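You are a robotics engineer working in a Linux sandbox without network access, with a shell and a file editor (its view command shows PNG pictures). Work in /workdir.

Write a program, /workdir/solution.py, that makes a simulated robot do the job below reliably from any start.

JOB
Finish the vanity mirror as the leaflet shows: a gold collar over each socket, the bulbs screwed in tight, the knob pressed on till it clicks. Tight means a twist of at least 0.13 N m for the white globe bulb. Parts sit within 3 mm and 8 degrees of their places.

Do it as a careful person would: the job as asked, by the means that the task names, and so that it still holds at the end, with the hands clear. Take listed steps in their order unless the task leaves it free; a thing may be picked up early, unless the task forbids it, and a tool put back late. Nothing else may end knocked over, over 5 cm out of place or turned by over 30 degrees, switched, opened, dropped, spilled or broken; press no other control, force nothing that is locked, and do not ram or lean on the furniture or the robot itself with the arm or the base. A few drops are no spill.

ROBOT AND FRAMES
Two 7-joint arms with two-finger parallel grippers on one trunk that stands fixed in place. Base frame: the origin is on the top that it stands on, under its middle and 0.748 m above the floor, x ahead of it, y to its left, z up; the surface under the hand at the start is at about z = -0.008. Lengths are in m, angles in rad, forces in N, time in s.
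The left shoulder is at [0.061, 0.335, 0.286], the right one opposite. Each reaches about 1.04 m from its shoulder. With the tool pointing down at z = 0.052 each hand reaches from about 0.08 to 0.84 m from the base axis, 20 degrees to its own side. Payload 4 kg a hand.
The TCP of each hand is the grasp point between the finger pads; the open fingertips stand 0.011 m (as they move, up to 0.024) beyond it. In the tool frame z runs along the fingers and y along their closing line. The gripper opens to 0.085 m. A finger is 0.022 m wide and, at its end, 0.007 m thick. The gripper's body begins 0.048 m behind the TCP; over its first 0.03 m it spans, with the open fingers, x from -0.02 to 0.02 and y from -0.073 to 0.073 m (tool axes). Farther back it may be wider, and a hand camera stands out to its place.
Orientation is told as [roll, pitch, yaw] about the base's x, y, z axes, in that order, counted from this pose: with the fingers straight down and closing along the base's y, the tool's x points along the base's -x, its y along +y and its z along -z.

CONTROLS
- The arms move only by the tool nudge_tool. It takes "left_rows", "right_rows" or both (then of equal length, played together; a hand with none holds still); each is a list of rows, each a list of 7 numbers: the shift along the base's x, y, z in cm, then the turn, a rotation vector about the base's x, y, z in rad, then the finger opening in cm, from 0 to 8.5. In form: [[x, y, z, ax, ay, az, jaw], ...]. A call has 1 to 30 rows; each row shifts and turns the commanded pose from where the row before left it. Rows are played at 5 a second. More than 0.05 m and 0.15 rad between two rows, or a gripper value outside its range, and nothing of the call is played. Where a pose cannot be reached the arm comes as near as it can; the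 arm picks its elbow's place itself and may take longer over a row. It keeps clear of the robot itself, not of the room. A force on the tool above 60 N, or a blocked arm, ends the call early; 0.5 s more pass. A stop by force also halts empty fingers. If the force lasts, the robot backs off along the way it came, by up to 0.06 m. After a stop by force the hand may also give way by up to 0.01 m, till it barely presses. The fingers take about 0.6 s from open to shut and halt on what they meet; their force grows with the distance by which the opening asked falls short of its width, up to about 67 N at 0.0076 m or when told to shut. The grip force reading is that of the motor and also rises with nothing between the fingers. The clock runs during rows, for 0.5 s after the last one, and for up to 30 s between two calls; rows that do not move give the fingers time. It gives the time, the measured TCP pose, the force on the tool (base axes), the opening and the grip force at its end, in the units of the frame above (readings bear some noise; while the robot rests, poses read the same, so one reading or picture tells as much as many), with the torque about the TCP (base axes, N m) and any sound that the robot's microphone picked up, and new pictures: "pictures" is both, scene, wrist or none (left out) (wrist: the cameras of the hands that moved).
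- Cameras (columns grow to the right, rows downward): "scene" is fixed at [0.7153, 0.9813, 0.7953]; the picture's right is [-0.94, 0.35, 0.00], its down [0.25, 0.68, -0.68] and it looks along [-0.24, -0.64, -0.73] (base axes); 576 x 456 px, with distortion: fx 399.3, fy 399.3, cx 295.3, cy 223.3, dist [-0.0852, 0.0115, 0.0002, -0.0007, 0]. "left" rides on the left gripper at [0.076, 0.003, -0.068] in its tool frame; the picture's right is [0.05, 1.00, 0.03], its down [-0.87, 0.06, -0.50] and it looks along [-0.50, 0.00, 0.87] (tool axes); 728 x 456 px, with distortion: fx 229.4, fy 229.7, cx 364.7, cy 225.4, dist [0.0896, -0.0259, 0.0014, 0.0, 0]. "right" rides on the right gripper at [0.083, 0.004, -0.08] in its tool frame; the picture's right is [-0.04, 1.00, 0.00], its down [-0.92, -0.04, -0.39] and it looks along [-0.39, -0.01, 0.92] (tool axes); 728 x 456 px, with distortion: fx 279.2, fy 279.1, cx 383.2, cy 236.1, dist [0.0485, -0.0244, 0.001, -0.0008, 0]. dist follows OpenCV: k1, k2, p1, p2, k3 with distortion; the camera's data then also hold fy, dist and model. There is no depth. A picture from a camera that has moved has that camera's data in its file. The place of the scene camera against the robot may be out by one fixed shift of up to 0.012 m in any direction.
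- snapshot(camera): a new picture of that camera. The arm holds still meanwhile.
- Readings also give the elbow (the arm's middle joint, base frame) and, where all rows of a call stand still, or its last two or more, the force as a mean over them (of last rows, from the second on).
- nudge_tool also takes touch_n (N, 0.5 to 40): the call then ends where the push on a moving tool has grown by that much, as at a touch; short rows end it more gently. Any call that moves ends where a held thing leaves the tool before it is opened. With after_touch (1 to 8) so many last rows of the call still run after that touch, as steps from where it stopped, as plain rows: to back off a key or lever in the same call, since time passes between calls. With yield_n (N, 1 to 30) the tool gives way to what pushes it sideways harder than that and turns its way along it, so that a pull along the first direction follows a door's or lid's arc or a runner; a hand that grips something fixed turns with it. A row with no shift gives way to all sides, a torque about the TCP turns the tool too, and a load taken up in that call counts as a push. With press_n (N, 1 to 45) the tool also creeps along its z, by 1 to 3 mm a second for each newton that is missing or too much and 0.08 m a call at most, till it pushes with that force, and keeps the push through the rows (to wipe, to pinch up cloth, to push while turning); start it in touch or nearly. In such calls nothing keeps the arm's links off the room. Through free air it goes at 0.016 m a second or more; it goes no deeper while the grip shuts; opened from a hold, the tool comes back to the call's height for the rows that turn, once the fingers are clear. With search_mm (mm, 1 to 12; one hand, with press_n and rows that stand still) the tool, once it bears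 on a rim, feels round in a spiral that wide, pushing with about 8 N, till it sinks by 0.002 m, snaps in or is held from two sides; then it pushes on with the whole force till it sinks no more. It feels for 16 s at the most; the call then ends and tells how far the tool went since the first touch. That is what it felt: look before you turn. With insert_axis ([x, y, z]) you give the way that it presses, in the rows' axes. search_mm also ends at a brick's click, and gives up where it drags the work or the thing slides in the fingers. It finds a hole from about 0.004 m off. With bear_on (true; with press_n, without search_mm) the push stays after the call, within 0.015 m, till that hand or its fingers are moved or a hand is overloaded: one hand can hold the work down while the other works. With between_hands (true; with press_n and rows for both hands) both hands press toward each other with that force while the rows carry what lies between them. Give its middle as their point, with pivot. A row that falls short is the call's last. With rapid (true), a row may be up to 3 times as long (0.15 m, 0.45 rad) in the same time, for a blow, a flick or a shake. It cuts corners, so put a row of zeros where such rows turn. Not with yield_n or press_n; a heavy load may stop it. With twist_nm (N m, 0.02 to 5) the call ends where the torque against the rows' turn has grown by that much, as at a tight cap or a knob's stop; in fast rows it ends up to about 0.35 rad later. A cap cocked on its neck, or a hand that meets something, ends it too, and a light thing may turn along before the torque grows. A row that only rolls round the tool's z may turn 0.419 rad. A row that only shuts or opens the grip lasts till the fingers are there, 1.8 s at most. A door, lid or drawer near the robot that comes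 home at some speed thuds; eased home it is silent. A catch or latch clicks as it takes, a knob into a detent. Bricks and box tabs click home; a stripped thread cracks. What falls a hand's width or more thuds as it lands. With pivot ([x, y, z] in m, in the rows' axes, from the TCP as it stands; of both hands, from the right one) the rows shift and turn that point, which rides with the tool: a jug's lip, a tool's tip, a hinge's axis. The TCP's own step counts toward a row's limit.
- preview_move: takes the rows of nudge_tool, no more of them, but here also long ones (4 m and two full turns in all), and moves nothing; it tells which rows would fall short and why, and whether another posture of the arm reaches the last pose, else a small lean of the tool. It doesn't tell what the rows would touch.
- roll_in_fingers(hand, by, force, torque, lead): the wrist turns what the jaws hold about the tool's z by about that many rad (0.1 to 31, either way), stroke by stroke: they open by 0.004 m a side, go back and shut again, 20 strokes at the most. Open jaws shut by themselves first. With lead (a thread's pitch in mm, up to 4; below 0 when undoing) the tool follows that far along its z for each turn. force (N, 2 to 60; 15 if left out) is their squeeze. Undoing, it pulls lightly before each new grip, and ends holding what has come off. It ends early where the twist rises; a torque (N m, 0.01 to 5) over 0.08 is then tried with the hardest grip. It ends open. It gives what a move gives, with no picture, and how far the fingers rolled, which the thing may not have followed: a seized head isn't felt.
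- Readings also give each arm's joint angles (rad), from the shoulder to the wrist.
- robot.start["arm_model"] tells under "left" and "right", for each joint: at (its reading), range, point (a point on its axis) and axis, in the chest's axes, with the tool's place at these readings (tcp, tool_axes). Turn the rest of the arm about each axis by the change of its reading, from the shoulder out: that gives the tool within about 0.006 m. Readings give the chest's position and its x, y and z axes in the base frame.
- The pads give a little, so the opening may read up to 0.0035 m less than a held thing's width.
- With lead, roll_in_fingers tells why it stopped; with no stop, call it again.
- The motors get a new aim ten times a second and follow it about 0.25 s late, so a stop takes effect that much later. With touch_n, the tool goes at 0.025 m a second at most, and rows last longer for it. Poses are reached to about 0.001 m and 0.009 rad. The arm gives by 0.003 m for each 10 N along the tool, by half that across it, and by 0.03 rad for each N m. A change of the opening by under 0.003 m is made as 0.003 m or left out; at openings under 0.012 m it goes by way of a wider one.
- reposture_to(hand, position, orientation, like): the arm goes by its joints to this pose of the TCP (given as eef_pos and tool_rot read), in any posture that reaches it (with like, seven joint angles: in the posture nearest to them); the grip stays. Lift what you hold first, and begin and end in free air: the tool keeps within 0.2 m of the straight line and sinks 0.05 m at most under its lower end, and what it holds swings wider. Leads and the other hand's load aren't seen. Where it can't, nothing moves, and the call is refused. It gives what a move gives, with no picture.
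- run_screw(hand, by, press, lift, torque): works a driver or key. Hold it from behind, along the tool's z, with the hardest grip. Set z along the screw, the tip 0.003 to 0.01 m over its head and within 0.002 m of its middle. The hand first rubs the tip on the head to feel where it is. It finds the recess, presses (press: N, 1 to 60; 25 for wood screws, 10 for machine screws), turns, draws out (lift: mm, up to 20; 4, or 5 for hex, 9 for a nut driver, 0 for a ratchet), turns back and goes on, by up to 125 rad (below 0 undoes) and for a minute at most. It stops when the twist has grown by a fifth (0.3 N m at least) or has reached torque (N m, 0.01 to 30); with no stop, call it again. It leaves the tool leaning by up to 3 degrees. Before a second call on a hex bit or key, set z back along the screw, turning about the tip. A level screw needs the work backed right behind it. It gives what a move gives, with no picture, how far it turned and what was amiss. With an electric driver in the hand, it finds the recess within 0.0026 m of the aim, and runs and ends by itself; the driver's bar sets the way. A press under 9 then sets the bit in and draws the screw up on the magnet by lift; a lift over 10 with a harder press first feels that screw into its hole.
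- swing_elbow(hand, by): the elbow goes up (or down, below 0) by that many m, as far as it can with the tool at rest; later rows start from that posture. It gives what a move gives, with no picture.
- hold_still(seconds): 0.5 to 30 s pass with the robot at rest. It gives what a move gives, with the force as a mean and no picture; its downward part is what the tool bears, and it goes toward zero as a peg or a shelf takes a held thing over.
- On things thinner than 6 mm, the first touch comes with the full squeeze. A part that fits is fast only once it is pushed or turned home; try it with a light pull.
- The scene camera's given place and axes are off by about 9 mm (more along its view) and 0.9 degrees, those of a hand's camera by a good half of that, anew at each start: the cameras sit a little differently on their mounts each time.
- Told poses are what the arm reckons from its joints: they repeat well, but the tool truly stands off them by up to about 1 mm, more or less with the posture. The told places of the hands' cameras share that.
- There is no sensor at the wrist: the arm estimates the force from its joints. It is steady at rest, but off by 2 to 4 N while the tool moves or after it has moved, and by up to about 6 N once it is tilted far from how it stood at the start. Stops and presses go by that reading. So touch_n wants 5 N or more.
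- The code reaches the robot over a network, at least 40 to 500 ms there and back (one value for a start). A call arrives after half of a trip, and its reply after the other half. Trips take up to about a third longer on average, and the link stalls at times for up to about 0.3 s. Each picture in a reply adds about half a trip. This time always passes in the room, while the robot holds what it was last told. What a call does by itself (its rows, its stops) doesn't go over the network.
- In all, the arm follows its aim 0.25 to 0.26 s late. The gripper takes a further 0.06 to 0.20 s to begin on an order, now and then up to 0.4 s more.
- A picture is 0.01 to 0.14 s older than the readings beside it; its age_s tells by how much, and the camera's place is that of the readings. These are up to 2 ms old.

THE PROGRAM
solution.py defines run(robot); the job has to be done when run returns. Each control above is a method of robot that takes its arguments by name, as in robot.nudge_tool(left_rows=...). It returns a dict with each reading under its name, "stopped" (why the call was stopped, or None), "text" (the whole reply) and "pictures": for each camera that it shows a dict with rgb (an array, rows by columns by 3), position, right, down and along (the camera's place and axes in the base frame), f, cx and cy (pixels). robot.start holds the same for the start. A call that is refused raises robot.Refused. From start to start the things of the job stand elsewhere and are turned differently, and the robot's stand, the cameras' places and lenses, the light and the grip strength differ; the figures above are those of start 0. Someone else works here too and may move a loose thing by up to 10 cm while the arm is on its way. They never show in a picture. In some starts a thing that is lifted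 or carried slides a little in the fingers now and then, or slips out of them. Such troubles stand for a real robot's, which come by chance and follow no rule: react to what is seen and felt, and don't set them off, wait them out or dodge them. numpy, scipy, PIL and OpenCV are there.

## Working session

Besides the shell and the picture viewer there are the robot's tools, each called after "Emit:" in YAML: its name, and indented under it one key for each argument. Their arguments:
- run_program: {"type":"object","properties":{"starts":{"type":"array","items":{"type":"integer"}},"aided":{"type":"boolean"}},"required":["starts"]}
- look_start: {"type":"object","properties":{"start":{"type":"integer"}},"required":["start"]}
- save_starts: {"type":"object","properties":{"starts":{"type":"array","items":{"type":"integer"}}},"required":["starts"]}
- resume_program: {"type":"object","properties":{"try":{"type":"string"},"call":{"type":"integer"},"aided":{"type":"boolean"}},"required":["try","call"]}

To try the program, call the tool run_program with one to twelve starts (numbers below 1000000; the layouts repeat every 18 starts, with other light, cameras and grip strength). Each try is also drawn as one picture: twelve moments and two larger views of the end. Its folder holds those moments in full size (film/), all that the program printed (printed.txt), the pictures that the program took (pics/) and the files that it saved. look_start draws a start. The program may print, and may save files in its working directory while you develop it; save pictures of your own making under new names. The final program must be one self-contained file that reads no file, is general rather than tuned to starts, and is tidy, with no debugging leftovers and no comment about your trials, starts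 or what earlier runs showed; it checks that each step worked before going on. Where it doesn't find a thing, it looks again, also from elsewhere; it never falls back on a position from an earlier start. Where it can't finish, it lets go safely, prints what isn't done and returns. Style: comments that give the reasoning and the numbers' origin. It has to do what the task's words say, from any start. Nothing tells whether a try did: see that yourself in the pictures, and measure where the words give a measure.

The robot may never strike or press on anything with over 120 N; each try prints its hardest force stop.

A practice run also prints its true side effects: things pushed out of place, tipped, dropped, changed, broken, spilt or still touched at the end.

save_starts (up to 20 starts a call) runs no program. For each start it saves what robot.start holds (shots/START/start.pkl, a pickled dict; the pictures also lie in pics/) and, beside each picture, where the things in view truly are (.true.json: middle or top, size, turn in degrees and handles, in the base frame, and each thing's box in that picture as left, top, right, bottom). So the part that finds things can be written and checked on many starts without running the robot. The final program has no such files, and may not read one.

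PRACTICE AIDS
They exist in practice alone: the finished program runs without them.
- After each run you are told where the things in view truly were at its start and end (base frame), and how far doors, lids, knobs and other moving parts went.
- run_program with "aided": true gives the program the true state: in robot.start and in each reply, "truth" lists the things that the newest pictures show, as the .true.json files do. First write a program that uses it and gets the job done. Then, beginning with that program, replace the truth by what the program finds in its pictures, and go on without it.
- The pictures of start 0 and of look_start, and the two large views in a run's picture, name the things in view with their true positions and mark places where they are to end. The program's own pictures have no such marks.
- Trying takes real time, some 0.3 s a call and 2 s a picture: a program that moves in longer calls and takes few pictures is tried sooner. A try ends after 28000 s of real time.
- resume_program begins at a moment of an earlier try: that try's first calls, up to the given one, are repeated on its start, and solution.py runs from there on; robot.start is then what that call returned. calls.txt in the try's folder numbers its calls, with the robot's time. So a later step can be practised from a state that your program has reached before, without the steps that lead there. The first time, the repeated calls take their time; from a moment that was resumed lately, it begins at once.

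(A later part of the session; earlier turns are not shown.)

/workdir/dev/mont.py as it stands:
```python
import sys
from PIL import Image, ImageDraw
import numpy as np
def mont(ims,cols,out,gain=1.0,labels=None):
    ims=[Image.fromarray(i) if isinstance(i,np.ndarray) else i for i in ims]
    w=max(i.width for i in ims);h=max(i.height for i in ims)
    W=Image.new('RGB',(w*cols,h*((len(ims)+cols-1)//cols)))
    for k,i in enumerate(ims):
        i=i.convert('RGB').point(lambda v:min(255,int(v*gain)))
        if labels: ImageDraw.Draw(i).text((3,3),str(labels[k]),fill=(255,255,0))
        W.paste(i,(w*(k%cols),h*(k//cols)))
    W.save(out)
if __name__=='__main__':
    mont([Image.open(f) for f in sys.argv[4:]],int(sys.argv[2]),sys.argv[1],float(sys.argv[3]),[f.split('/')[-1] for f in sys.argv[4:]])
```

Emit:
run_program:
  starts: [0,1,4,7,9,12]
  aided: true

```text
start 0: the program ran to its end; ended at 73 s after 33 calls; force stops 0; side effects: none; picture: runs/005_start0/film.png
truly, at the start (base frame, m): pink vanity mirror middle [0.544, 0.443, 0.015], turned -136.0 degrees; gold bulb collar middle [0.658, 0.675, 0.004], turned -64.0 degrees; gold bulb collar middle [0.724, 0.599, 0.004], turned 96.0 degrees; gold bulb collar middle [0.757, 0.564, 0.004], turned -8.0 degrees; gold bulb collar middle [0.642, 0.622, 0.004], turned 139.0 degrees; gold bulb collar middle [0.675, 0.584, 0.004], turned 72.0 degrees; gold bulb collar middle [0.716, 0.529, 0.004], turned -154.0 degrees; white globe bulb middle [0.316, 0.368, 0.028], turned 157.0 degrees; white globe bulb middle [0.362, 0.304, 0.028], turned 79.0 degrees; white globe bulb middle [0.409, 0.241, 0.028], turned 38.0 degrees; white globe bulb middle [0.264, 0.329, 0.028], turned -88.0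 degrees; white globe bulb middle [0.31, 0.266, 0.028], turned 144.0 degrees; white globe bulb middle [0.356, 0.202, 0.028], turned -105.0 degrees; black dimmer knob middle [0.601, 0.666, 0.004], turned 90.0 degrees; grey bulb tray middle [0.336, 0.285, 0.003], turned -144.0 degrees; blue collar tray middle [0.685, 0.616, -0.001], turned -134.0 degrees
truly, at the end (base frame, m): pink vanity mirror middle [0.544, 0.443, 0.015], turned -136.0 degrees; gold bulb collar middle [0.658, 0.675, 0.004], turned -64.0 degrees; gold bulb collar middle [0.724, 0.599, 0.004], turned 96.0 degrees; gold bulb collar middle [0.757, 0.564, 0.004], turned -8.0 degrees; gold bulb collar middle [0.642, 0.622, 0.004], turned 139.0 degrees; gold bulb collar middle [0.675, 0.584, 0.004], turned 72.0 degrees; gold bulb collar middle [0.716, 0.529, 0.004], turned -154.0 degrees; white globe bulb middle [0.316, 0.368, 0.028], turned 157.0 degrees; white globe bulb middle [0.362, 0.304, 0.028], turned 79.0 degrees; white globe bulb middle [0.409, 0.241, 0.028], turned 38.0 degrees; white globe bulb middle [0.264, 0.329, 0.028], turned -88.0 degrees; white globe bulb middle [0.31, 0.266, 0.028], turned 144.0 degrees; white globe bulb middle [0.356, 0.202, 0.028], turned -105.0 degrees; black dimmer knob middle [0.601, 0.665, 0.004], turned 90.0 degrees; grey bulb tray middle [0.336, 0.285, 0.003], turned -144.0 degrees; purple pyjama t-shirt middle [0.259, 0.057, 0.022], its own corners (two of the hem, then the upper outer ends) [[0.28, -0.053, -0.002], [0.153, 0.042, -0.002], [0.203, 0.032, 0.011], [0.334, 0.024, -0.003]], the middle of its top edge [0.219, 0.124, -0.002], 21% lying open
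 0.0445 g 0.0 stop None {"left joints allow a turn about the tool's z of": [4.887, -1.571]}
 t 58.1 p [0.2638, 0.3284, 0.1461] r [0.0, 0.005, -0.749] F [1.1, 0.7, 0.1] T [-0.25, 0.19, -0.16] w 0.0851 g 0.0 stop None {"left joints allow a turn about the tool's z of": [5.236, -1.745]}
[0.264, 0.329, 0.028] {'name': 'white globe bulb', 'centre': [0.264, 0.329, 0.028], 'size': [0.039, 0.039, 0.061], 'yaw': -88.0, 'tilt': 0, 'foot_top_z': [-0.002, 0.059]}
 t 59.3 p [0.2643, 0.3296, 0.1234] r [0.002, 0.002, -0.75] F [-0.9, 0.4, -0.6] T [-0.05, 0.01, 0.06] w 0.0524 g 0.1 stop None {'left hand out of reach, approached as far as the arm can': 'row 1 (row 1: joint 4 at its end (1 is at the shoulder); short by 0.008 m and 0.0 rad)', "left joints allow a turn about the tool's z of": [5.236, -1.571]}
[0.264, 0.329, 0.028] {'name': 'white globe bulb', 'centre': [0.264, 0.329, 0.028], 'size': [0.039, 0.039, 0.061], 'yaw': -88.0, 'tilt': 0, 'foot_top_z': [-0.002, 0.059]}
down t 66.6 p [0.2648, 0.3288, 0.1001] r [-0.002, 0.002, -0.749] F [1.1, 0.7, -1.0] T [-0.14, 0.18, 0.06] w 0.0524 g 0.0 stop None {'left hand out of reach, approached as far as the arm can': 'row 1 (row 1: joint 4 at its end (1 is at the shoulder); short by 0.016 m and 0.0 rad)', "left joints allow a turn about the tool's z of": [6.283, -0.524]}
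grip t 68.0 p [0.2648, 0.3288, 0.1001] r [-0.002, 0.002, -0.749] F [1.1, 0.5, -1.0] T [-0.11, 0.18, 0.05] w 0.0352 g 0.0 stop None {"left joints allow a turn about the tool's z of": [6.283, -0.524]}
['time_s: 68.0'] [0.039, 0.039, 0.061]
up t 69.0 p [0.2644, 0.3291, 0.1173] r [-0.002, 0.002, -0.749] F [0.7, 1.0, -0.1] T [-0.33, 0.12, -0.04] w 0.0352 g 0.1 stop None {"left joints allow a turn about the tool's z of": [6.283, -0.698]}
down t 71.0 p [0.2645, 0.3292, 0.0927] r [-0.003, 0.002, -0.75] F [0.3, 0.3, 0.1] T [-0.23, 0.13, 0.05] w 0.0352 g 0.1 stop None {'left hand out of reach, approached as far as the arm can': 'row 1 (row 1: joint 4, 7 at its end (1 is at the shoulder); short by 0.011 m and 0.0 rad)', "left joints allow a turn about the tool's z of": [6.283, -0.349]}
open t 72.4 p [0.2651, 0.3291, 0.0932] r [-0.003, 0.002, -0.75] F [0.7, 0.5, 0.1] T [-0.14, 0.22, -0.01] w 0.0524 g 0.0 stop None {"left joints allow a turn about the tool's z of": [6.283, -0.349]}
up t 73.5 p [0.2646, 0.3291, 0.1499] r [-0.002, 0.002, -0.75] F [0.1, 0.3, -0.2] T [-0.13, 0.03, -0.29] w 0.0524 g 0.0 stop None {"left joints allow a turn about the tool's z of": [5.934, -0.524]}

start 1: the program ran to its end; ended at 74 s after 33 calls; force stops 0; side effects: none; picture: runs/005_start1/film.png
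truly, at the start (base frame, m): pink vanity mirror middle [0.489, 0.549, 0.012], turned -126.0 degrees; gold bulb collar middle [0.641, 0.771, 0.002], turned -60.0 degrees; gold bulb collar middle [0.677, 0.735, 0.002], turned 104.0 degrees; gold bulb collar middle [0.737, 0.692, 0.002], turned 67.0 degrees; gold bulb collar middle [0.593, 0.725, 0.002], turned -76.0 degrees; gold bulb collar middle [0.651, 0.675, 0.002], turned -55.0 degrees; gold bulb collar middle [0.69, 0.64, 0.002], turned 38.0 degrees; white globe bulb middle [0.272, 0.451, 0.026], turned 69.0 degrees; white globe bulb middle [0.338, 0.411, 0.026], turned 28.0 degrees; white globe bulb middle [0.405, 0.372, 0.026], turned -41.0 degrees; white globe bulb middle [0.239, 0.396, 0.026], turned 85.0 degrees; white globe bulb middle [0.306, 0.356, 0.026], turned -154.0 degrees; white globe bulb middle [0.373, 0.317, 0.026], turned 40.0 degrees; black dimmer knob middle [0.582, 0.786, 0.002], turned 102.0 degrees; grey bulb tray middle [0.322, 0.384, 0.001], turned -121.0 degrees
truly, at the end (base frame, m): pink vanity mirror middle [0.489, 0.549, 0.012], turned -126.0 degrees; gold bulb collar middle [0.627, 0.772, 0.002], turned -50.0 degrees; gold bulb collar middle [0.678, 0.75, 0.002], turned 117.0 degrees; gold bulb collar middle [0.743, 0.689, 0.002], turned 59.0 degrees; gold bulb collar middle [0.593, 0.727, 0.002], turned -75.0 degrees; gold bulb collar middle [0.707, 0.708, 0.002], turned -54.0 degrees; gold bulb collar middle [0.696, 0.661, 0.002], turned 31.0 degrees; white globe bulb middle [0.272, 0.451, 0.026], turned 69.0 degrees; white globe bulb middle [0.338, 0.411, 0.026], turned 28.0 degrees; white globe bulb middle [0.405, 0.372, 0.026], turned -41.0 degrees; white globe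 bulb middle [0.239, 0.396, 0.026], turned 85.0 degrees; white globe bulb middle [0.306, 0.356, 0.026], turned -154.0 degrees; white globe bulb middle [0.373, 0.317, 0.026], turned 40.0 degrees; black dimmer knob middle [0.626, 0.821, 0.002], turned 101.0 degrees; grey bulb tray middle [0.322, 0.384, 0.001], turned -121.0 degrees; purple pyjama t-shirt middle [0.276, 0.135, 0.02], its own corners (two of the hem, then the upper outer ends) [[0.31, 0.029, -0.004], [0.172, 0.108, -0.004], [0.223, 0.104, 0.009], [0.354, 0.113, -0.005]], the middle of its top edge [0.228, 0.198, -0.004], 21% lying open
-0.749] F [-0.8, -0.5, -0.1] T [0.05, -0.06, -0.26] w 0.0848 g 0.1 stop None {"left joints allow a turn about the tool's z of": [4.887, -1.92]}
[0.239, 0.396, 0.026] {'name': 'white globe bulb', 'centre': [0.239, 0.396, 0.026], 'size': [0.039, 0.039, 0.06], 'yaw': 85.0, 'tilt': 0, 'foot_top_z': [-0.005, 0.056]}
 t 66.8 p [0.2393, 0.3965, 0.1405] r [-0.002, 0.0, -0.747] F [-0.8, 0.3, 0.7] T [-0.04, -0.11, -0.12] w 0.0517 g 0.1 stop None {'left hand out of reach, approached as far as the arm can': 'row 1 (row 1: joint 4 at its end (1 is at the shoulder); short by 0.029 m and 0.0 rad)', "left joints allow a turn about the tool's z of": [6.283, -1.222]}
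[0.239, 0.396, 0.026] {'name': 'white globe bulb', 'centre': [0.239, 0.396, 0.026], 'size': [0.039, 0.039, 0.06], 'yaw': 85.0, 'tilt': 0, 'foot_top_z': [-0.005, 0.056]}
down t 67.8 p [0.2392, 0.396, 0.1382] r [-0.002, 0.004, -0.749] F [-0.6, 1.2, 0.1] T [-0.18, -0.01, -0.16] w 0.0517 g 0.0 stop None {'left hand out of reach, approached as far as the arm can': 'row 1 (row 1: joint 4 at its end (1 is at the shoulder); short by 0.031 m and 0.0 rad)', "left joints allow a turn about the tool's z of": [6.283, -0.873]}
grip t 69.2 p [0.2399, 0.3959, 0.1389] r [-0.002, 0.002, -0.749] F [-1.2, 0.7, -0.2] T [-0.05, -0.22, -0.23] w 0.0349 g 0.1 stop None {"left joints allow a turn about the tool's z of": [6.283, -0.873]}
['time_s: 69.2'] [0.039, 0.039, 0.06]
up t 70.3 p [0.2406, 0.396, 0.1375] r [0.0, 0.002, -0.749] F [-0.4, 1.8, 2.1] T [-0.14, -0.08, -0.24] w 0.0349 g 0.0 stop None {'left hand out of reach, approached as far as the arm can': 'row 1 (row 1: joint 4 at its end (1 is at the shoulder); short by 0.024 m and 0.0 rad)', "left joints allow a turn about the tool's z of": [4.887, -0.524]}
down t 71.3 p [0.2402, 0.3961, 0.1363] r [0.0, 0.002, -0.749] F [-0.2, 0.2, 1.6] T [0.11, 0.06, -0.16] w 0.0349 g 0.1 stop None {'left hand out of reach, approached as far as the arm can': 'row 1 (row 1: joint 4 at its end (1 is at the shoulder); short by 0.03 m and 0.0 rad)', "left joints allow a turn about the tool's z of": [4.538, -0.349]}
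open t 72.7 p [0.2402, 0.3961, 0.1363] r [-0.002, 0.002, -0.749] F [-0.3, 0.1, 1.6] T [0.11, 0.04, -0.16] w 0.0517 g 0.1 stop None {"left joints allow a turn about the tool's z of": [4.538, -0.349]}
up t 73.5 p [0.2392, 0.3962, 0.1505] r [0.0, 0.002, -0.749] F [0.6, -0.9, 0.7] T [0.35, 0.02, -0.27] w 0.0517 g 0.0 stop None {"left joints allow a turn about the tool's z of": [4.887, -0.349]}

start 4: the program ran to its end; ended at 83 s after 33 calls; force stops 0; side effects: none; picture: runs/005_start4/film.png
truly, at the start (base frame, m): pink vanity mirror middle [0.494, 0.484, 0.015], turned -40.0 degrees; gold bulb collar middle [0.652, 0.704, 0.003], turned -40.0 degrees; gold bulb collar middle [0.667, 0.647, 0.003], turned 162.0 degrees; gold bulb collar middle [0.723, 0.619, 0.003], turned 82.0 degrees; gold bulb collar middle [0.569, 0.675, 0.003], turned 78.0 degrees; gold bulb collar middle [0.627, 0.609, 0.003], turned -53.0 degrees; gold bulb collar middle [0.696, 0.554, 0.003], turned -38.0 degrees; white globe bulb middle [0.348, 0.367, 0.029], turned 79.0 degrees; white globe bulb middle [0.407, 0.309, 0.029], turned 149.0 degrees; white globe bulb middle [0.467, 0.25, 0.029], turned 160.0 degrees; white globe bulb middle [0.3, 0.318, 0.029], turned 9.0 degrees; white globe bulb middle [0.359, 0.26, 0.029], turned -34.0 degrees; white globe bulb middle [0.419, 0.202, 0.029], turned 44.0 degrees; black dimmer knob middle [0.571, 0.727, 0.004], turned 14.0 degrees; purple pyjama t-shirt middle [0.268, 0.061, 0.021], its own corners (two of the hem, then the upper outer ends) [[0.3, -0.045, -0.003], [0.164, 0.035, -0.003], [0.215, 0.031, 0.01], [0.347, 0.037, -0.004]], the middle of its top edge [0.222, 0.125, -0.004], 22% lying open; white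 laundry basket middle [0.256, 0.047, 0.019], turned -40.0 degrees
truly, at the end (base frame, m): pink vanity mirror middle [0.494, 0.484, 0.015], turned -40.0 degrees; gold bulb collar middle [0.652, 0.704, 0.003], turned -40.0 degrees; gold bulb collar middle [0.667, 0.647, 0.003], turned 162.0 degrees; gold bulb collar middle [0.723, 0.619, 0.003], turned 82.0 degrees; gold bulb collar middle [0.594, 0.659, 0.003], turned 78.0 degrees; gold bulb collar middle [0.627, 0.609, 0.003], turned -53.0 degrees; gold bulb collar middle [0.696, 0.554, 0.003], turned -38.0 degrees; white globe bulb middle [0.348, 0.367, 0.029], turned 79.0 degrees; white globe bulb middle [0.407, 0.309, 0.029], turned 149.0 degrees; white globe bulb middle [0.467, 0.25, 0.029], turned 160.0 degrees; white globe bulb middle [0.3, 0.317, 0.029], turned 10.0 degrees; white globe bulb middle [0.359, 0.26, 0.029], turned -34.0 degrees; white globe bulb middle [0.419, 0.202, 0.029], turned 44.0 degrees; black dimmer knob middle [0.57, 0.727, 0.004], turned 14.0 degrees; grey bulb tray middle [0.383, 0.284, 0.003], turned -134.0 degrees; purple pyjama t-shirt middle [0.268, 0.061, 0.021], its own corners (two of the hem, then the upper outer ends) [[0.3, -0.045, -0.003], [0.164, 0.035, -0.003], [0.215, 0.031, 0.01], [0.347, 0.037, -0.004]], the middle of its top edge [0.222, 0.125, -0.004], 22% lying open
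ool's z of": [5.411, -1.745]}
up t 64.4 p [0.5942, 0.6589, 0.1503] r [0.0, 0.0, -0.749] F [-0.8, 0.5, 0.4] T [0.04, -0.13, -0.01] w 0.0439 g 0.1 stop None {"left joints allow a turn about the tool's z of": [5.061, -1.745]}
 t 67.8 p [0.3008, 0.3185, 0.145] r [0.002, -0.005, -0.747] F [-0.8, -0.5, 1.4] T [0.17, 0.05, 0.03] w 0.0852 g 0.1 stop None {"left joints allow a turn about the tool's z of": [5.411, -2.094]}
[0.3, 0.318, 0.029] {'name': 'white globe bulb', 'centre': [0.3, 0.318, 0.029], 'size': [0.042, 0.042, 0.065], 'yaw': 9.0, 'tilt': 0, 'foot_top_z': [-0.003, 0.062]}
 t 69.3 p [0.3005, 0.3175, 0.0807] r [-0.003, 0.005, -0.75] F [-0.5, -1.1, 1.2] T [0.07, -0.13, 0.15] w 0.052 g 0.0 stop None {"left joints allow a turn about the tool's z of": [6.283, -2.094]}
[0.3, 0.318, 0.029] {'name': 'white globe bulb', 'centre': [0.3, 0.318, 0.029], 'size': [0.042, 0.042, 0.065], 'yaw': 9.0, 'tilt': 0, 'foot_top_z': [-0.003, 0.062]}
down t 71.7 p [0.3004, 0.3179, 0.0461] r [0.002, -0.002, -0.752] F [-1.2, -0.1, 0.4] T [-0.06, -0.17, 0.09] w 0.052 g 0.1 stop None {"left joints allow a turn about the tool's z of": [6.283, -1.745]}
grip t 73.5 p [0.3003, 0.3179, 0.0464] r [0.002, -0.002, -0.752] F [-0.7, -0.1, 1.5] T [-0.01, -0.13, 0.08] w 0.0413 g 12.7 stop None {"left joints allow a turn about the tool's z of": [6.283, -1.745]}
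['time_s: 73.5'] [0.042, 0.042, 0.065]
up t 75.2 p [0.2991, 0.3182, 0.1159] r [-0.002, 0.0, -0.752] F [-1.2, 0.0, -0.2] T [-0.07, -0.23, -0.06] w 0.0413 g 12.8 stop None {"left joints allow a turn about the tool's z of": [6.283, -2.094]}
down t 79.3 p [0.3006, 0.3172, 0.0465] r [-0.002, 0.0, -0.752] F [-1.0, -0.5, 3.2] T [0.06, -0.22, -0.02] w 0.0413 g 12.9 stop stopped in row 2 (left hand): the force on the tool changed by as much as was asked; the commanded pose now lies on the row's line, as far along as the tool got {"left joints allow a turn about the tool's z of": [6.283, -1.745], 'stopped in row 2 (left hand)': "the force on the tool changed by as much as was asked; the commanded pose now lies on the row's line, as far along as the tool got"}
open t 81.1 p [0.3006, 0.3172, 0.0465] r [-0.002, 0.0, -0.743] F [-0.8, -0.6, 1.8] T [0.17, -0.15, 0.02] w 0.0516 g 0.1 stop None {"left joints allow a turn about the tool's z of": [6.283, -1.745]}
up t 82.7 p [0.3003, 0.3191, 0.1499] r [0.004, -0.002, -0.751] F [-0.6, -0.1, 0.7] T [0.15, -0.07, -0.05] w 0.0516 g 0.2 stop None {"left joints allow a turn about the tool's z of": [5.411, -2.094]}

start 7: the program ran to its end; ended at 72 s after 33 calls; force stops 0; side effects: none; picture: runs/005_start7/film.png
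truly, at the start (base frame, m): pink vanity mirror middle [0.547, 0.488, 0.012], turned -124.0 degrees; gold bulb collar middle [0.604, 0.754, 0.002], turned 126.0 degrees; gold bulb collar middle [0.652, 0.714, 0.002], turned 89.0 degrees; gold bulb collar middle [0.735, 0.66, 0.002], turned 51.0 degrees; gold bulb collar middle [0.582, 0.707, 0.002], turned -129.0 degrees; gold bulb collar middle [0.62, 0.655, 0.002], turned 109.0 degrees; gold bulb collar middle [0.679, 0.633, 0.002], turned 57.0 degrees; white globe bulb middle [0.369, 0.349, 0.025], turned 32.0 degrees; white globe bulb middle [0.433, 0.309, 0.025], turned -162.0 degrees; white globe bulb middle [0.497, 0.269, 0.025], turned -8.0 degrees; white globe bulb middle [0.336, 0.297, 0.025], turned 150.0 degrees; white globe bulb middle [0.4, 0.257, 0.025], turned 7.0 degrees; white globe bulb middle [0.463, 0.217, 0.025], turned 58.0 degrees; black dimmer knob middle [0.553, 0.738, 0.002], turned -5.0 degrees; purple pyjama t-shirt middle [0.297, 0.066, 0.021], its own corners (two of the hem, then the upper outer ends) [[0.333, -0.039, -0.004], [0.194, 0.037, -0.004], [0.245, 0.035, 0.009], [0.376, 0.045, -0.004]], the middle of its top edge [0.249, 0.128, -0.004], 22% lying open; white laundry basket middle [0.286, 0.052, 0.023], turned -38.0 degrees
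truly, at the end (base frame, m): pink vanity mirror middle [0.547, 0.488, 0.012], turned -124.0 degrees; gold bulb collar middle [0.604, 0.754, 0.002], turned 126.0 degrees; gold bulb collar middle [0.652, 0.714, 0.002], turned 89.0 degrees; gold bulb collar middle [0.735, 0.66, 0.002], turned 51.0 degrees; gold bulb collar middle [0.581, 0.706, 0.002], turned -129.0 degrees; gold bulb collar middle [0.62, 0.655, 0.002], turned 109.0 degrees; gold bulb collar middle [0.679, 0.633, 0.002], turned 57.0 degrees; white globe bulb middle [0.369, 0.349, 0.025], turned 32.0 degrees; white globe bulb middle [0.433, 0.309, 0.025], turned -162.0 degrees; white globe bulb middle [0.497, 0.269, 0.025], turned -8.0 degrees; white globe bulb middle [0.336, 0.296, 0.025], turned 149.0 degrees; white globe bulb middle [0.4, 0.257, 0.025], turned 7.0 degrees; white globe bulb middle [0.463, 0.217, 0.025], turned 58.0 degrees; black dimmer knob middle [0.553, 0.737, 0.002], turned -5.0 degrees; grey bulb tray middle [0.416, 0.283, 0.001], turned -122.0 degrees; purple pyjama t-shirt middle [0.297, 0.066, 0.021], its own corners (two of the hem, then the upper outer ends) [[0.333, -0.039, -0.004], [0.194, 0.037, -0.004], [0.245, 0.035, 0.009], [0.376, 0.045, -0.004]], the middle of its top edge [0.249, 0.128, -0.004], 22% lying open
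2, -0.747] F [2.2, 0.1, 0.6] T [-0.13, 0.23, 0.13] w 0.0336 g 16.0 stop None {"left joints allow a turn about the tool's z of": [5.236, -1.745]}
open t 55.2 p [0.5819, 0.707, 0.0194] r [-0.002, 0.002, -0.747] F [2.0, -0.1, -0.5] T [-0.18, 0.16, 0.12] w 0.0437 g 0.0 stop None {"left joints allow a turn about the tool's z of": [5.236, -1.745]}
up t 56.6 p [0.5817, 0.7073, 0.1504] r [-0.002, 0.002, -0.746] F [1.6, -0.9, -0.8] T [-0.1, 0.15, -0.05] w 0.0437 g 0.0 stop None {"left joints allow a turn about the tool's z of": [4.887, -1.745]}
 t 59.8 p [0.3357, 0.2961, 0.1455] r [0.002, -0.007, -0.753] F [2.3, 0.9, 0.2] T [-0.22, 0.1, -0.17] w 0.0851 g 0.0 stop None {"left joints allow a turn about the tool's z of": [5.585, -1.745]}
[0.336, 0.297, 0.025] {'name': 'white globe bulb', 'centre': [0.336, 0.297, 0.025], 'size': [0.038, 0.038, 0.059], 'yaw': 150.0, 'tilt': 0, 'foot_top_z': [-0.004, 0.054]}
 t 61.0 p [0.3362, 0.2974, 0.0802] r [-0.003, 0.0, -0.754] F [2.6, -0.9, -2.2] T [0.13, 0.35, -0.1] w 0.0524 g 0.1 stop None {"left joints allow a turn about the tool's z of": [6.283, -1.745]}
[0.336, 0.297, 0.025] {'name': 'white globe bulb', 'centre': [0.336, 0.297, 0.025], 'size': [0.038, 0.038, 0.059], 'yaw': 150.0, 'tilt': 0, 'foot_top_z': [-0.004, 0.054]}
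down t 63.1 p [0.3359, 0.2974, 0.0441] r [-0.002, 0.003, -0.745] F [1.7, 0.4, 0.2] T [-0.18, 0.11, 0.02] w 0.0524 g 0.1 stop None {"left joints allow a turn about the tool's z of": [6.283, -1.745]}
grip t 64.7 p [0.336, 0.2974, 0.0451] r [-0.002, 0.002, -0.745] F [1.4, 0.6, 0.1] T [-0.21, 0.14, -0.01] w 0.0373 g 17.2 stop None {"left joints allow a turn about the tool's z of": [6.283, -1.745]}
['time_s: 64.7'] [0.038, 0.038, 0.059]
up t 66.0 p [0.336, 0.2972, 0.115] r [0.002, -0.004, -0.752] F [1.7, -0.4, -1.3] T [-0.11, 0.32, -0.13] w 0.0373 g 17.7 stop None {"left joints allow a turn about the tool's z of": [6.283, -1.745]}
down t 69.5 p [0.3361, 0.2967, 0.0452] r [0.002, -0.002, -0.752] F [3.0, 0.4, 0.5] T [-0.2, 0.42, 0.01] w 0.0373 g 17.6 stop None {"left joints allow a turn about the tool's z of": [6.283, -1.745]}
open t 70.9 p [0.3362, 0.2968, 0.0441] r [-0.002, 0.007, -0.752] F [2.2, 1.0, -1.8] T [-0.24, 0.3, -0.03] w 0.0529 g 0.1 stop None {"left joints allow a turn about the tool's z of": [6.283, -1.745]}
up t 72.1 p [0.3352, 0.2968, 0.1507] r [0.002, -0.005, -0.753] F [1.7, 0.4, -1.8] T [-0.15, 0.24, -0.11] w 0.0529 g 0.0 stop None {"left joints allow a turn about the tool's z of": [5.585, -1.745]}

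start 9: the program ran to its end; ended at 75 s after 33 calls; force stops 0; side effects: none; picture: runs/005_start9/film.png
truly, at the start (base frame, m): pink vanity mirror middle [0.572, 0.443, 0.023], turned 143.0 degrees; gold bulb collar middle [0.642, 0.716, 0.011], turned -112.0 degrees; gold bulb collar middle [0.696, 0.693, 0.011], turned 166.0 degrees; gold bulb collar middle [0.769, 0.633, 0.011], turned -135.0 degrees; gold bulb collar middle [0.632, 0.663, 0.011], turned 19.0 degrees; gold bulb collar middle [0.674, 0.622, 0.011], turned -147.0 degrees; gold bulb collar middle [0.726, 0.601, 0.011], turned -167.0 degrees; white globe bulb middle [0.345, 0.387, 0.038], turned 131.0 degrees; white globe bulb middle [0.41, 0.333, 0.038], turned 98.0 degrees; white globe bulb middle [0.475, 0.278, 0.038], turned -144.0 degrees; white globe bulb middle [0.3, 0.334, 0.038], turned -28.0 degrees; white globe bulb middle [0.365, 0.279, 0.038], turned 0.0 degrees; white globe bulb middle [0.43, 0.224, 0.038], turned 89.0 degrees; black dimmer knob middle [0.571, 0.714, 0.012], turned -149.0 degrees; purple pyjama t-shirt middle [0.297, 0.067, 0.029], its own corners (two of the hem, then the upper outer ends) [[0.331, -0.039, 0.005], [0.194, 0.04, 0.005], [0.244, 0.036, 0.018], [0.376, 0.044, 0.004]], the middle of its top edge [0.25, 0.13, 0.004], 22% lying open; white laundry basket middle [0.286, 0.053, 0.03], turned -39.0 degrees
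truly, at the end (base frame, m): pink vanity mirror middle [0.572, 0.443, 0.023], turned 143.0 degrees; gold bulb collar middle [0.642, 0.716, 0.011], turned -112.0 degrees; gold bulb collar middle [0.696, 0.693, 0.011], turned 166.0 degrees; gold bulb collar middle [0.769, 0.633, 0.011], turned -135.0 degrees; gold bulb collar middle [0.632, 0.663, 0.011], turned 19.0 degrees; gold bulb collar middle [0.674, 0.622, 0.011], turned -147.0 degrees; gold bulb collar middle [0.726, 0.601, 0.011], turned -167.0 degrees; white globe bulb middle [0.345, 0.387, 0.038], turned 131.0 degrees; white globe bulb middle [0.41, 0.333, 0.038], turned 98.0 degrees; white globe bulb middle [0.475, 0.278, 0.038], turned -144.0 degrees; white globe bulb middle [0.299, 0.334, 0.038], turned -28.0 degrees; white globe bulb middle [0.365, 0.279, 0.038], turned 0.0 degrees; white globe bulb middle [0.43, 0.224, 0.038], turned 89.0 degrees; black dimmer knob middle [0.57, 0.714, 0.012], turned -148.0 degrees; grey bulb tray middle [0.388, 0.306, 0.011], turned -130.0 degrees; purple pyjama t-shirt middle [0.297, 0.067, 0.029], its own corners (two of the hem, then the upper outer ends) [[0.331, -0.039, 0.005], [0.194, 0.04, 0.005], [0.244, 0.036, 0.018], [0.376, 0.044, 0.004]], the middle of its top edge [0.25, 0.13, 0.004], 22% lying open
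[0.002, -0.004, -0.754] F [0.3, 0.4, 2.6] T [0.03, -0.06, 0.16] w 0.0377 g 31.5 stop None {"left joints allow a turn about the tool's z of": [5.236, -1.571]}
open t 57.7 p [0.6325, 0.6629, 0.0291] r [0.002, -0.004, -0.754] F [0.6, 0.4, 1.7] T [0.03, -0.05, 0.16] w 0.0441 g 0.3 stop None {"left joints allow a turn about the tool's z of": [5.236, -1.571]}
up t 59.1 p [0.6313, 0.6637, 0.1489] r [0.002, -0.004, -0.754] F [-0.9, -0.3, -0.3] T [0.14, -0.3, 0.14] w 0.0441 g 0.2 stop None {"left joints allow a turn about the tool's z of": [5.061, -1.571]}
 t 62.4 p [0.3005, 0.3332, 0.1545] r [-0.002, 0.005, -0.747] F [-2.0, -0.2, 0.4] T [0.18, -0.43, 0.07] w 0.0853 g 0.0 stop None {"left joints allow a turn about the tool's z of": [5.411, -1.92]}
[0.3, 0.334, 0.038] {'name': 'white globe bulb', 'centre': [0.3, 0.334, 0.038], 'size': [0.043, 0.043, 0.066], 'yaw': -28.0, 'tilt': 0, 'foot_top_z': [0.005, 0.071]}
 t 63.8 p [0.2998, 0.3344, 0.0889] r [0.002, 0.0, -0.747] F [0.2, 0.5, 0.1] T [0.09, -0.12, -0.01] w 0.0519 g 0.1 stop None {"left joints allow a turn about the tool's z of": [6.283, -2.094]}
[0.3, 0.334, 0.038] {'name': 'white globe bulb', 'centre': [0.3, 0.334, 0.038], 'size': [0.043, 0.043, 0.066], 'yaw': -28.0, 'tilt': 0, 'foot_top_z': [0.005, 0.071]}
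down t 65.9 p [0.3002, 0.3338, 0.0531] r [0.002, 0.0, -0.747] F [0.0, -0.1, 0.6] T [0.17, -0.03, -0.04] w 0.0519 g 0.0 stop None {"left joints allow a turn about the tool's z of": [6.283, -2.094]}
grip t 67.6 p [0.3002, 0.3338, 0.0535] r [0.002, -0.002, -0.756] F [-0.5, 0.0, 1.3] T [0.09, -0.04, -0.07] w 0.0412 g 15.5 stop None {"left joints allow a turn about the tool's z of": [6.283, -2.094]}
['time_s: 67.6'] [0.043, 0.043, 0.066]
up t 68.9 p [0.3003, 0.3337, 0.124] r [-0.003, 0.0, -0.748] F [-0.5, 0.3, 0.7] T [-0.07, -0.2, -0.05] w 0.0412 g 15.5 stop None {"left joints allow a turn about the tool's z of": [6.283, -1.92]}
down t 72.5 p [0.2993, 0.3341, 0.0536] r [-0.003, 0.002, -0.748] F [-0.2, 0.1, 0.9] T [0.01, -0.23, 0.12] w 0.0412 g 15.8 stop None {"left joints allow a turn about the tool's z of": [6.283, -2.094]}
open t 73.9 p [0.2993, 0.334, 0.0536] r [-0.003, 0.002, -0.748] F [-0.3, 0.0, 0.8] T [0.01, -0.22, 0.11] w 0.0519 g 0.0 stop None {"left joints allow a turn about the tool's z of": [6.283, -2.094]}
up t 75.2 p [0.2997, 0.3342, 0.1505] r [0.005, -0.001, -0.745] F [0.1, -0.4, -0.4] T [0.18, -0.07, 0.08] w 0.0519 g 0.1 stop None {"left joints allow a turn about the tool's z of": [5.411, -1.92]}

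start 12: the program ran to its end; ended at 85 s after 33 calls; force stops 0; side effects: none; picture: runs/005_start12/film.png
truly, at the start (base frame, m): pink vanity mirror middle [0.457, 0.527, 0.018], turned -124.0 degrees; gold bulb collar middle [0.641, 0.694, 0.008], turned -39.0 degrees; gold bulb collar middle [0.693, 0.649, 0.008], turned -67.0 degrees; gold bulb collar middle [0.75, 0.629, 0.008], turned -129.0 degrees; gold bulb collar middle [0.591, 0.662, 0.008], turned 127.0 degrees; gold bulb collar middle [0.651, 0.626, 0.008], turned 109.0 degrees; gold bulb collar middle [0.719, 0.567, 0.008], turned 44.0 degrees; white globe bulb middle [0.305, 0.375, 0.031], turned -7.0 degrees; white globe bulb middle [0.371, 0.338, 0.031], turned -89.0 degrees; white globe bulb middle [0.437, 0.301, 0.031], turned 42.0 degrees; white globe bulb middle [0.274, 0.32, 0.031], turned 173.0 degrees; white globe bulb middle [0.34, 0.284, 0.031], turned 104.0 degrees; white globe bulb middle [0.407, 0.247, 0.031], turned 33.0 degrees; black dimmer knob middle [0.554, 0.748, 0.008], turned 69.0 degrees; purple pyjama t-shirt middle [0.253, 0.07, 0.026], its own corners (two of the hem, then the upper outer ends) [[0.282, -0.038, 0.002], [0.149, 0.047, 0.002], [0.199, 0.041, 0.015], [0.331, 0.043, 0.001]], the middle of its top edge [0.209, 0.134, 0.002], 21% lying open; white laundry basket middle [0.241, 0.056, 0.025], turned -42.0 degrees
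truly, at the end (base frame, m): pink vanity mirror middle [0.457, 0.527, 0.018], turned -124.0 degrees; gold bulb collar middle [0.646, 0.699, 0.008], turned -39.0 degrees; gold bulb collar middle [0.697, 0.654, 0.008], turned -67.0 degrees; gold bulb collar middle [0.754, 0.634, 0.008], turned -129.0 degrees; gold bulb collar middle [0.591, 0.662, 0.008], turned 127.0 degrees; gold bulb collar middle [0.655, 0.63, 0.008], turned 109.0 degrees; gold bulb collar middle [0.723, 0.572, 0.008], turned 44.0 degrees; white globe bulb middle [0.305, 0.375, 0.031], turned -7.0 degrees; white globe bulb middle [0.371, 0.338, 0.031], turned -89.0 degrees; white globe bulb middle [0.437, 0.301, 0.031], turned 42.0 degrees; white globe bulb middle [0.274, 0.32, 0.031], turned 173.0 degrees; white globe bulb middle [0.34, 0.284, 0.031], turned 104.0 degrees; white globe bulb middle [0.407, 0.247, 0.031], turned 33.0 degrees; black dimmer knob middle [0.558, 0.753, 0.008], turned 69.0 degrees; grey bulb tray middle [0.356, 0.311, 0.007], turned -119.0 degrees; purple pyjama t-shirt middle [0.253, 0.07, 0.026], its own corners (two of the hem, then the upper outer ends) [[0.282, -0.038, 0.002], [0.149, 0.047, 0.002], [0.199, 0.041, 0.015], [0.331, 0.043, 0.001]], the middle of its top edge [0.209, 0.134, 0.002], 21% lying open
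 turn about the tool's z of": [5.236, -1.745]}
up t 63.3 p [0.5908, 0.6618, 0.1502] r [-0.003, -0.002, -0.749] F [-1.3, -2.2, -1.5] T [0.34, -0.29, 0.0] w 0.044 g 0.0 stop None {"left joints allow a turn about the tool's z of": [5.061, -1.745]}
 t 66.8 p [0.2735, 0.32, 0.1514] r [0.002, 0.003, -0.747] F [1.3, -1.2, -1.2] T [0.16, 0.21, 0.03] w 0.0853 g 0.1 stop None {"left joints allow a turn about the tool's z of": [5.411, -0.349]}
[0.274, 0.32, 0.031] {'name': 'white globe bulb', 'centre': [0.274, 0.32, 0.031], 'size': [0.038, 0.038, 0.059], 'yaw': 173.0, 'tilt': 0, 'foot_top_z': [0.002, 0.061]}
 t 73.1 p [0.2752, 0.3202, 0.0855] r [0.0, 0.003, -0.749] F [-0.5, -1.4, -0.1] T [0.16, -0.17, -0.01] w 0.0521 g 0.1 stop None {"left joints allow a turn about the tool's z of": [6.283, -0.698]}
[0.274, 0.32, 0.031] {'name': 'white globe bulb', 'centre': [0.274, 0.32, 0.031], 'size': [0.038, 0.038, 0.059], 'yaw': 173.0, 'tilt': 0, 'foot_top_z': [0.002, 0.061]}
down t 75.5 p [0.2753, 0.3201, 0.0756] r [-0.005, 0.007, -0.758] F [-0.4, -1.8, -0.8] T [0.25, -0.08, 0.0] w 0.0521 g 0.0 stop None {'left hand out of reach, approached as far as the arm can': 'row 1 (row 1: joint 4, 7 at its end (1 is at the shoulder); short by 0.024 m and 0.0 rad)', "left joints allow a turn about the tool's z of": [6.283, -0.349]}
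grip t 77.2 p [0.2753, 0.3201, 0.0756] r [-0.005, 0.007, -0.758] F [-0.4, -1.9, -0.8] T [0.26, -0.08, 0.0] w 0.0341 g 0.1 stop None {"left joints allow a turn about the tool's z of": [6.283, -0.349]}
['time_s: 77.2'] [0.038, 0.038, 0.059]
up t 78.8 p [0.2741, 0.3195, 0.1211] r [0.002, 0.0, -0.749] F [1.1, 0.8, -1.2] T [-0.04, 0.23, -0.05] w 0.0341 g 0.1 stop None {"left joints allow a turn about the tool's z of": [6.283, -0.524]}
down t 81.6 p [0.2757, 0.3203, 0.075] r [-0.002, 0.0, -0.747] F [-0.6, -0.7, -0.4] T [0.23, -0.15, -0.05] w 0.0341 g 0.2 stop None {'left hand out of reach, approached as far as the arm can': 'row 2 (row 2: joint 4, 7 at its end (1 is at the shoulder); short by 0.024 m and 0.0 rad)', "left joints allow a turn about the tool's z of": [6.283, -0.349]}
open t 83.2 p [0.2756, 0.3203, 0.075] r [-0.002, 0.0, -0.748] F [-0.4, -0.8, -0.3] T [0.24, -0.14, -0.04] w 0.0521 g 0.0 stop None {"left joints allow a turn about the tool's z of": [6.283, -0.349]}
up t 84.5 p [0.2741, 0.3201, 0.1499] r [0.0, 0.0, -0.748] F [-0.5, -0.6, -0.9] T [0.03, -0.1, -0.03] w 0.0521 g 0.1 stop None {"left joints allow a turn about the tool's z of": [6.283, -0.524]}
```

```bash
cd /workdir; ls runs; sed 's/{"left joints.*//' runs/*4_start0/printed.txt | cut -c1-250
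```

```text
002_start6
003_start0
005_start0
005_start1
005_start12
005_start4
005_start7
005_start9sed: can't read runs/*4_start0/printed.txt: No such file or directory
```

```bash
cd /workdir; python3 -c "
import pickle,numpy as np
for s in [1,4,12]:
    L=pickle.load(open(f'runs/005_start{s}/log.pkl','rb'))
    prev=None
    print('start',s)
    for t,r in L[9:26]:
        T=[x for x in r.get('truth',[]) if 'collar' in x['name'] and 'tray' not in x['name'] or 'knob' in x['name']]
        C=np.array([x['centre'] for x in T])
        ch=''
        if len(C)==7:
            if prev is not None and np.abs(C-prev)[:,:2].max()>0.0015: ch=str(np.round((C-prev)[:,:2]*1000).astype(int).tolist())
            prev=C
        print('  ',t[:12],r['time_s'],r['left_eef_pos'],r['left_force'],r['left_gripper_width'],r['left_gripper_force'],(r['stopped'] or '')[:10],ch,[(x['centre'],x['yaw']) for x in r.get('truth',[]) if 'blue' in x['name']])
" | cut -c1-260
python3 -c "
import sys; sys.path.insert(0,'dev')
from mont import *
import pickle
ims=[]
for s in [4,7,9]:
    L=pickle.load(open(f'runs/005_start{s}/log.pkl','rb'))
    for t,r in L:
        if t.startswith('held') or t.startswith('hover white'):
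            im=r['pictures']['left']['rgb']; ims.append(Image.fromarray(im[170:370,264:464]).resize((400,400),Image.BICUBIC))
mont(ims,4,'v/a.png',1.6)
"
```

```text
start 1
   cal 27.0 [0.4858, 0.5517, 0.1865] [-0.1, 0.0, 1.0] 0.0853 0.0   [([0.65, 0.737, -0.004], -131.0)]
   high black d 29.3 [0.5814, 0.7868, 0.1207] [-0.3, 0.7, 1.1] 0.0853 0.1   [([0.65, 0.737, -0.004], -131.0)]
   hover black  31.1 [0.5819, 0.7853, 0.0563] [-0.2, 0.2, 0.2] 0.0363 0.1   [([0.65, 0.737, -0.004], -131.0)]
    33.1 [0.5826, 0.7859, 0.02] [0.0, 0.5, 2.1] 0.0363 0.0   [([0.65, 0.737, -0.004], -131.0)]
   grip 34.7 [0.5827, 0.7859, 0.0204] [0.1, 0.6, 2.4] 0.0229 17.4   [([0.65, 0.737, -0.004], -131.0)]
   held black d 36.0 [0.5811, 0.7859, 0.0911] [0.1, 0.1, 2.1] 0.0229 17.5   [([0.65, 0.737, -0.004], -131.0)]
    39.4 [0.583, 0.786, 0.0216] [-0.3, 1.2, 2.2] 0.0229 17.3   [([0.65, 0.737, -0.004], -131.0)]
   grip 40.9 [0.5831, 0.7859, 0.0215] [-0.2, 1.2, 2.2] 0.0363 0.1   [([0.65, 0.737, -0.004], -131.0)]
    42.2 [0.5812, 0.7858, 0.1502] [-0.2, 0.8, 1.1] 0.0363 0.1   [([0.65, 0.737, -0.004], -131.0)]
   high gold bu 43.6 [0.5929, 0.7251, 0.1194] [1.0, 0.8, 1.4] 0.0853 0.1   [([0.65, 0.737, -0.004], -131.0)]
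   hover gold b 45.3 [0.5932, 0.7255, 0.055] [-0.1, -0.6, 1.7] 0.0443 0.0   [([0.65, 0.737, -0.004], -131.0)]
    47.4 [0.5931, 0.7245, 0.02] [0.5, 0.7, 0.9] 0.0443 0.0   [([0.65, 0.737, -0.004], -131.0)]
   grip 53.4 [0.5931, 0.7245, 0.0199] [-0.6, 1.4, 1.0] 0.038 27.6  [[4, 1], [3, 0], [2, -1], [1, 1], [2, 1], [1, 0], [5, 2]] [([0.653, 0.737, -0.004], -133.0)]
   held gold bu 55.3 [0.5932, 0.7256, 0.0905] [-1.2, -0.1, 2.2] 0.0359 23.9  [[-18, 1], [-1, 15], [5, -2], [0, 0], [54, 32], [5, 21], [39, 32]] [([0.65, 0.727, -0.004], -138.0)]
    59.2 [0.5931, 0.7251, 0.0264] [0.1, -0.3, 1.7] 0.0359 23.2 stopped in  [([0.65, 0.727, -0.004], -138.0)]
   grip 60.6 [0.5931, 0.7252, 0.0263] [0.2, -0.3, 1.5] 0.0447 0.1  [[0, 0], [0, 0], [0, 0], [-1, 2], [0, 0], [0, 0], [0, 0]] [([0.65, 0.727, -0.004], -138.0)]
    62.0 [0.5925, 0.7246, 0.151] [0.8, -0.7, -0.3] 0.0447 0.0   [([0.65, 0.727, -0.004], -138.0)]
start 4
   cal 30.5 [0.4909, 0.4865, 0.1906] [0.3, -0.3, 1.7] 0.0852 0.1   []
   high black d 33.0 [0.5708, 0.7277, 0.1215] [-1.6, -1.1, 1.3] 0.0852 0.1   [([0.637, 0.661, -0.002], -134.0)]
   hover black  35.1 [0.5715, 0.7263, 0.0579] [-1.0, -0.8, 0.6] 0.0355 0.0   [([0.637, 0.661, -0.002], -134.0)]
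    37.5 [0.5702, 0.7267, 0.0213] [-0.2, 0.0, 1.2] 0.0355 0.0   [([0.637, 0.661, -0.002], -134.0)]
   grip 39.1 [0.5703, 0.7267, 0.0215] [-0.2, 0.1, 1.3] 0.0248 31.2   [([0.637, 0.661, -0.002], -134.0)]
   held black d 40.6 [0.5715, 0.7273, 0.0924] [0.1, -0.1, 1.3] 0.0248 31.9   [([0.637, 0.661, -0.002], -134.0)]
    44.5 [0.5707, 0.7274, 0.0214] [0.6, -0.4, 0.9] 0.0248 31.7   [([0.637, 0.661, -0.002], -134.0)]
   grip 46.1 [0.5708, 0.7274, 0.0213] [0.4, -0.5, 0.9] 0.0364 0.0   [([0.637, 0.661, -0.002], -134.0)]
    47.7 [0.5705, 0.7274, 0.1508] [-0.8, -0.1, 0.0] 0.0367 0.1   [([0.637, 0.661, -0.002], -134.0)]
   high gold bu 49.1 [0.5692, 0.6742, 0.1209] [0.2, 0.6, 0.8] 0.0848 0.0   [([0.637, 0.661, -0.002], -134.0)]
   hover gold b 51.1 [0.5688, 0.6754, 0.0559] [0.0, 0.2, 1.1] 0.0439 0.0  [[0, 0], [0, 0], [0, 0], [26, -16], [0, 0], [0, 0], [0, 0]] [([0.637, 0.661, -0.002], -134.0)]
    53.9 [0.5949, 0.6588, 0.0197] [-0.4, -1.7, 1.5] 0.0439 0.1   [([0.637, 0.661, -0.002], -134.0)]
   grip 55.7 [0.5952, 0.6582, 0.0211] [0.4, -1.0, 1.0] 0.0372 31.3   [([0.637, 0.661, -0.003], -134.0)]
   held gold bu 57.3 [0.5953, 0.6601, 0.0907] [-0.7, -1.8, 0.6] 0.0372 31.0  [[0, 0], [0, 0], [0, 0], [0, 2], [0, 0], [0, 0], [0, 0]] [([0.637, 0.661, -0.002], -134.0)]
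    61.0 [0.5947, 0.659, 0.021] [-0.5, -1.4, 3.2] 0.0372 31.5   [([0.637, 0.661, -0.003], -134.0)]
   grip 62.6 [0.5947, 0.659, 0.0209] [-0.3, -1.4, 2.3] 0.0439 0.0   [([0.637, 0.661, -0.002], -134.0)]
    64.4 [0.5942, 0.6589, 0.1503] [-0.8, 0.5, 0.4] 0.0439 0.1   [([0.637, 0.661, -0.002], -134.0)]
start 12
   cal 30.3 [0.4537, 0.5299, 0.1911] [0.0, 0.1, 0.6] 0.0853 0.0   [([0.649, 0.661, 0.003], -129.0)]
   high black d 33.0 [0.5543, 0.7485, 0.1265] [1.0, -0.3, -0.2] 0.0853 0.2   [([0.649, 0.661, 0.003], -129.0)]
   hover black  35.0 [0.5541, 0.7478, 0.0624] [2.0, 0.1, 0.0] 0.0357 0.0   [([0.649, 0.661, 0.003], -129.0)]
    37.4 [0.554, 0.7479, 0.0269] [-0.4, -0.8, 0.6] 0.0357 0.1   [([0.649, 0.661, 0.003], -129.0)]
   grip 39.1 [0.5541, 0.7479, 0.0273] [-0.4, -0.8, 0.9] 0.0229 23.5   [([0.649, 0.661, 0.003], -129.0)]
   held black d 40.6 [0.5537, 0.748, 0.0969] [0.8, -0.4, 1.0] 0.0229 23.4   [([0.649, 0.661, 0.003], -129.0)]
    44.4 [0.5541, 0.7482, 0.0274] [0.9, -0.3, 4.3] 0.0229 23.0   [([0.649, 0.661, 0.003], -129.0)]
   grip 46.0 [0.5538, 0.7482, 0.027] [0.8, -0.2, 2.8] 0.036 0.0   [([0.649, 0.661, 0.003], -129.0)]
    47.6 [0.5546, 0.7478, 0.1501] [0.6, -2.1, -0.6] 0.036 0.1   [([0.649, 0.661, 0.003], -129.0)]
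   high gold bu 49.4 [0.5914, 0.6621, 0.1264] [1.2, -1.8, 0.2] 0.0853 0.0   [([0.649, 0.661, 0.003], -129.0)]
   hover gold b 51.0 [0.5902, 0.6623, 0.0607] [1.6, -2.2, 1.6] 0.0437 0.0   [([0.649, 0.661, 0.003], -129.0)]
    53.3 [0.5918, 0.6628, 0.0303] [0.8, -1.0, 6.4] 0.044 1.3   [([0.649, 0.662, 0.003], -129.0)]
   grip 54.9 [0.5922, 0.6625, 0.0315] [0.9, -1.5, 8.6] 0.0335 22.2  [[4, 5], [4, 5], [5, 5], [0, 0], [4, 4], [4, 4], [5, 4]] [([0.653, 0.665, 0.003], -129.0)]
   held gold bu 56.5 [0.5904, 0.6614, 0.0909] [1.2, -0.7, 0.0] 0.0335 21.8   [([0.652, 0.665, 0.003], -129.0)]
    60.3 [0.591, 0.6622, 0.0315] [0.5, -0.9, 3.0] 0.0335 22.6 stopped in  [([0.652, 0.666, 0.003], -129.0)]
   grip 61.9 [0.5911, 0.6622, 0.0315] [1.0, -0.9, 2.3] 0.044 0.1   [([0.652, 0.666, 0.003], -129.0)]
    63.3 [0.5908, 0.6618, 0.1502] [-1.3, -2.2, -1.5] 0.044 0.0   [([0.652, 0.666, 0.003], -129.0)]
```

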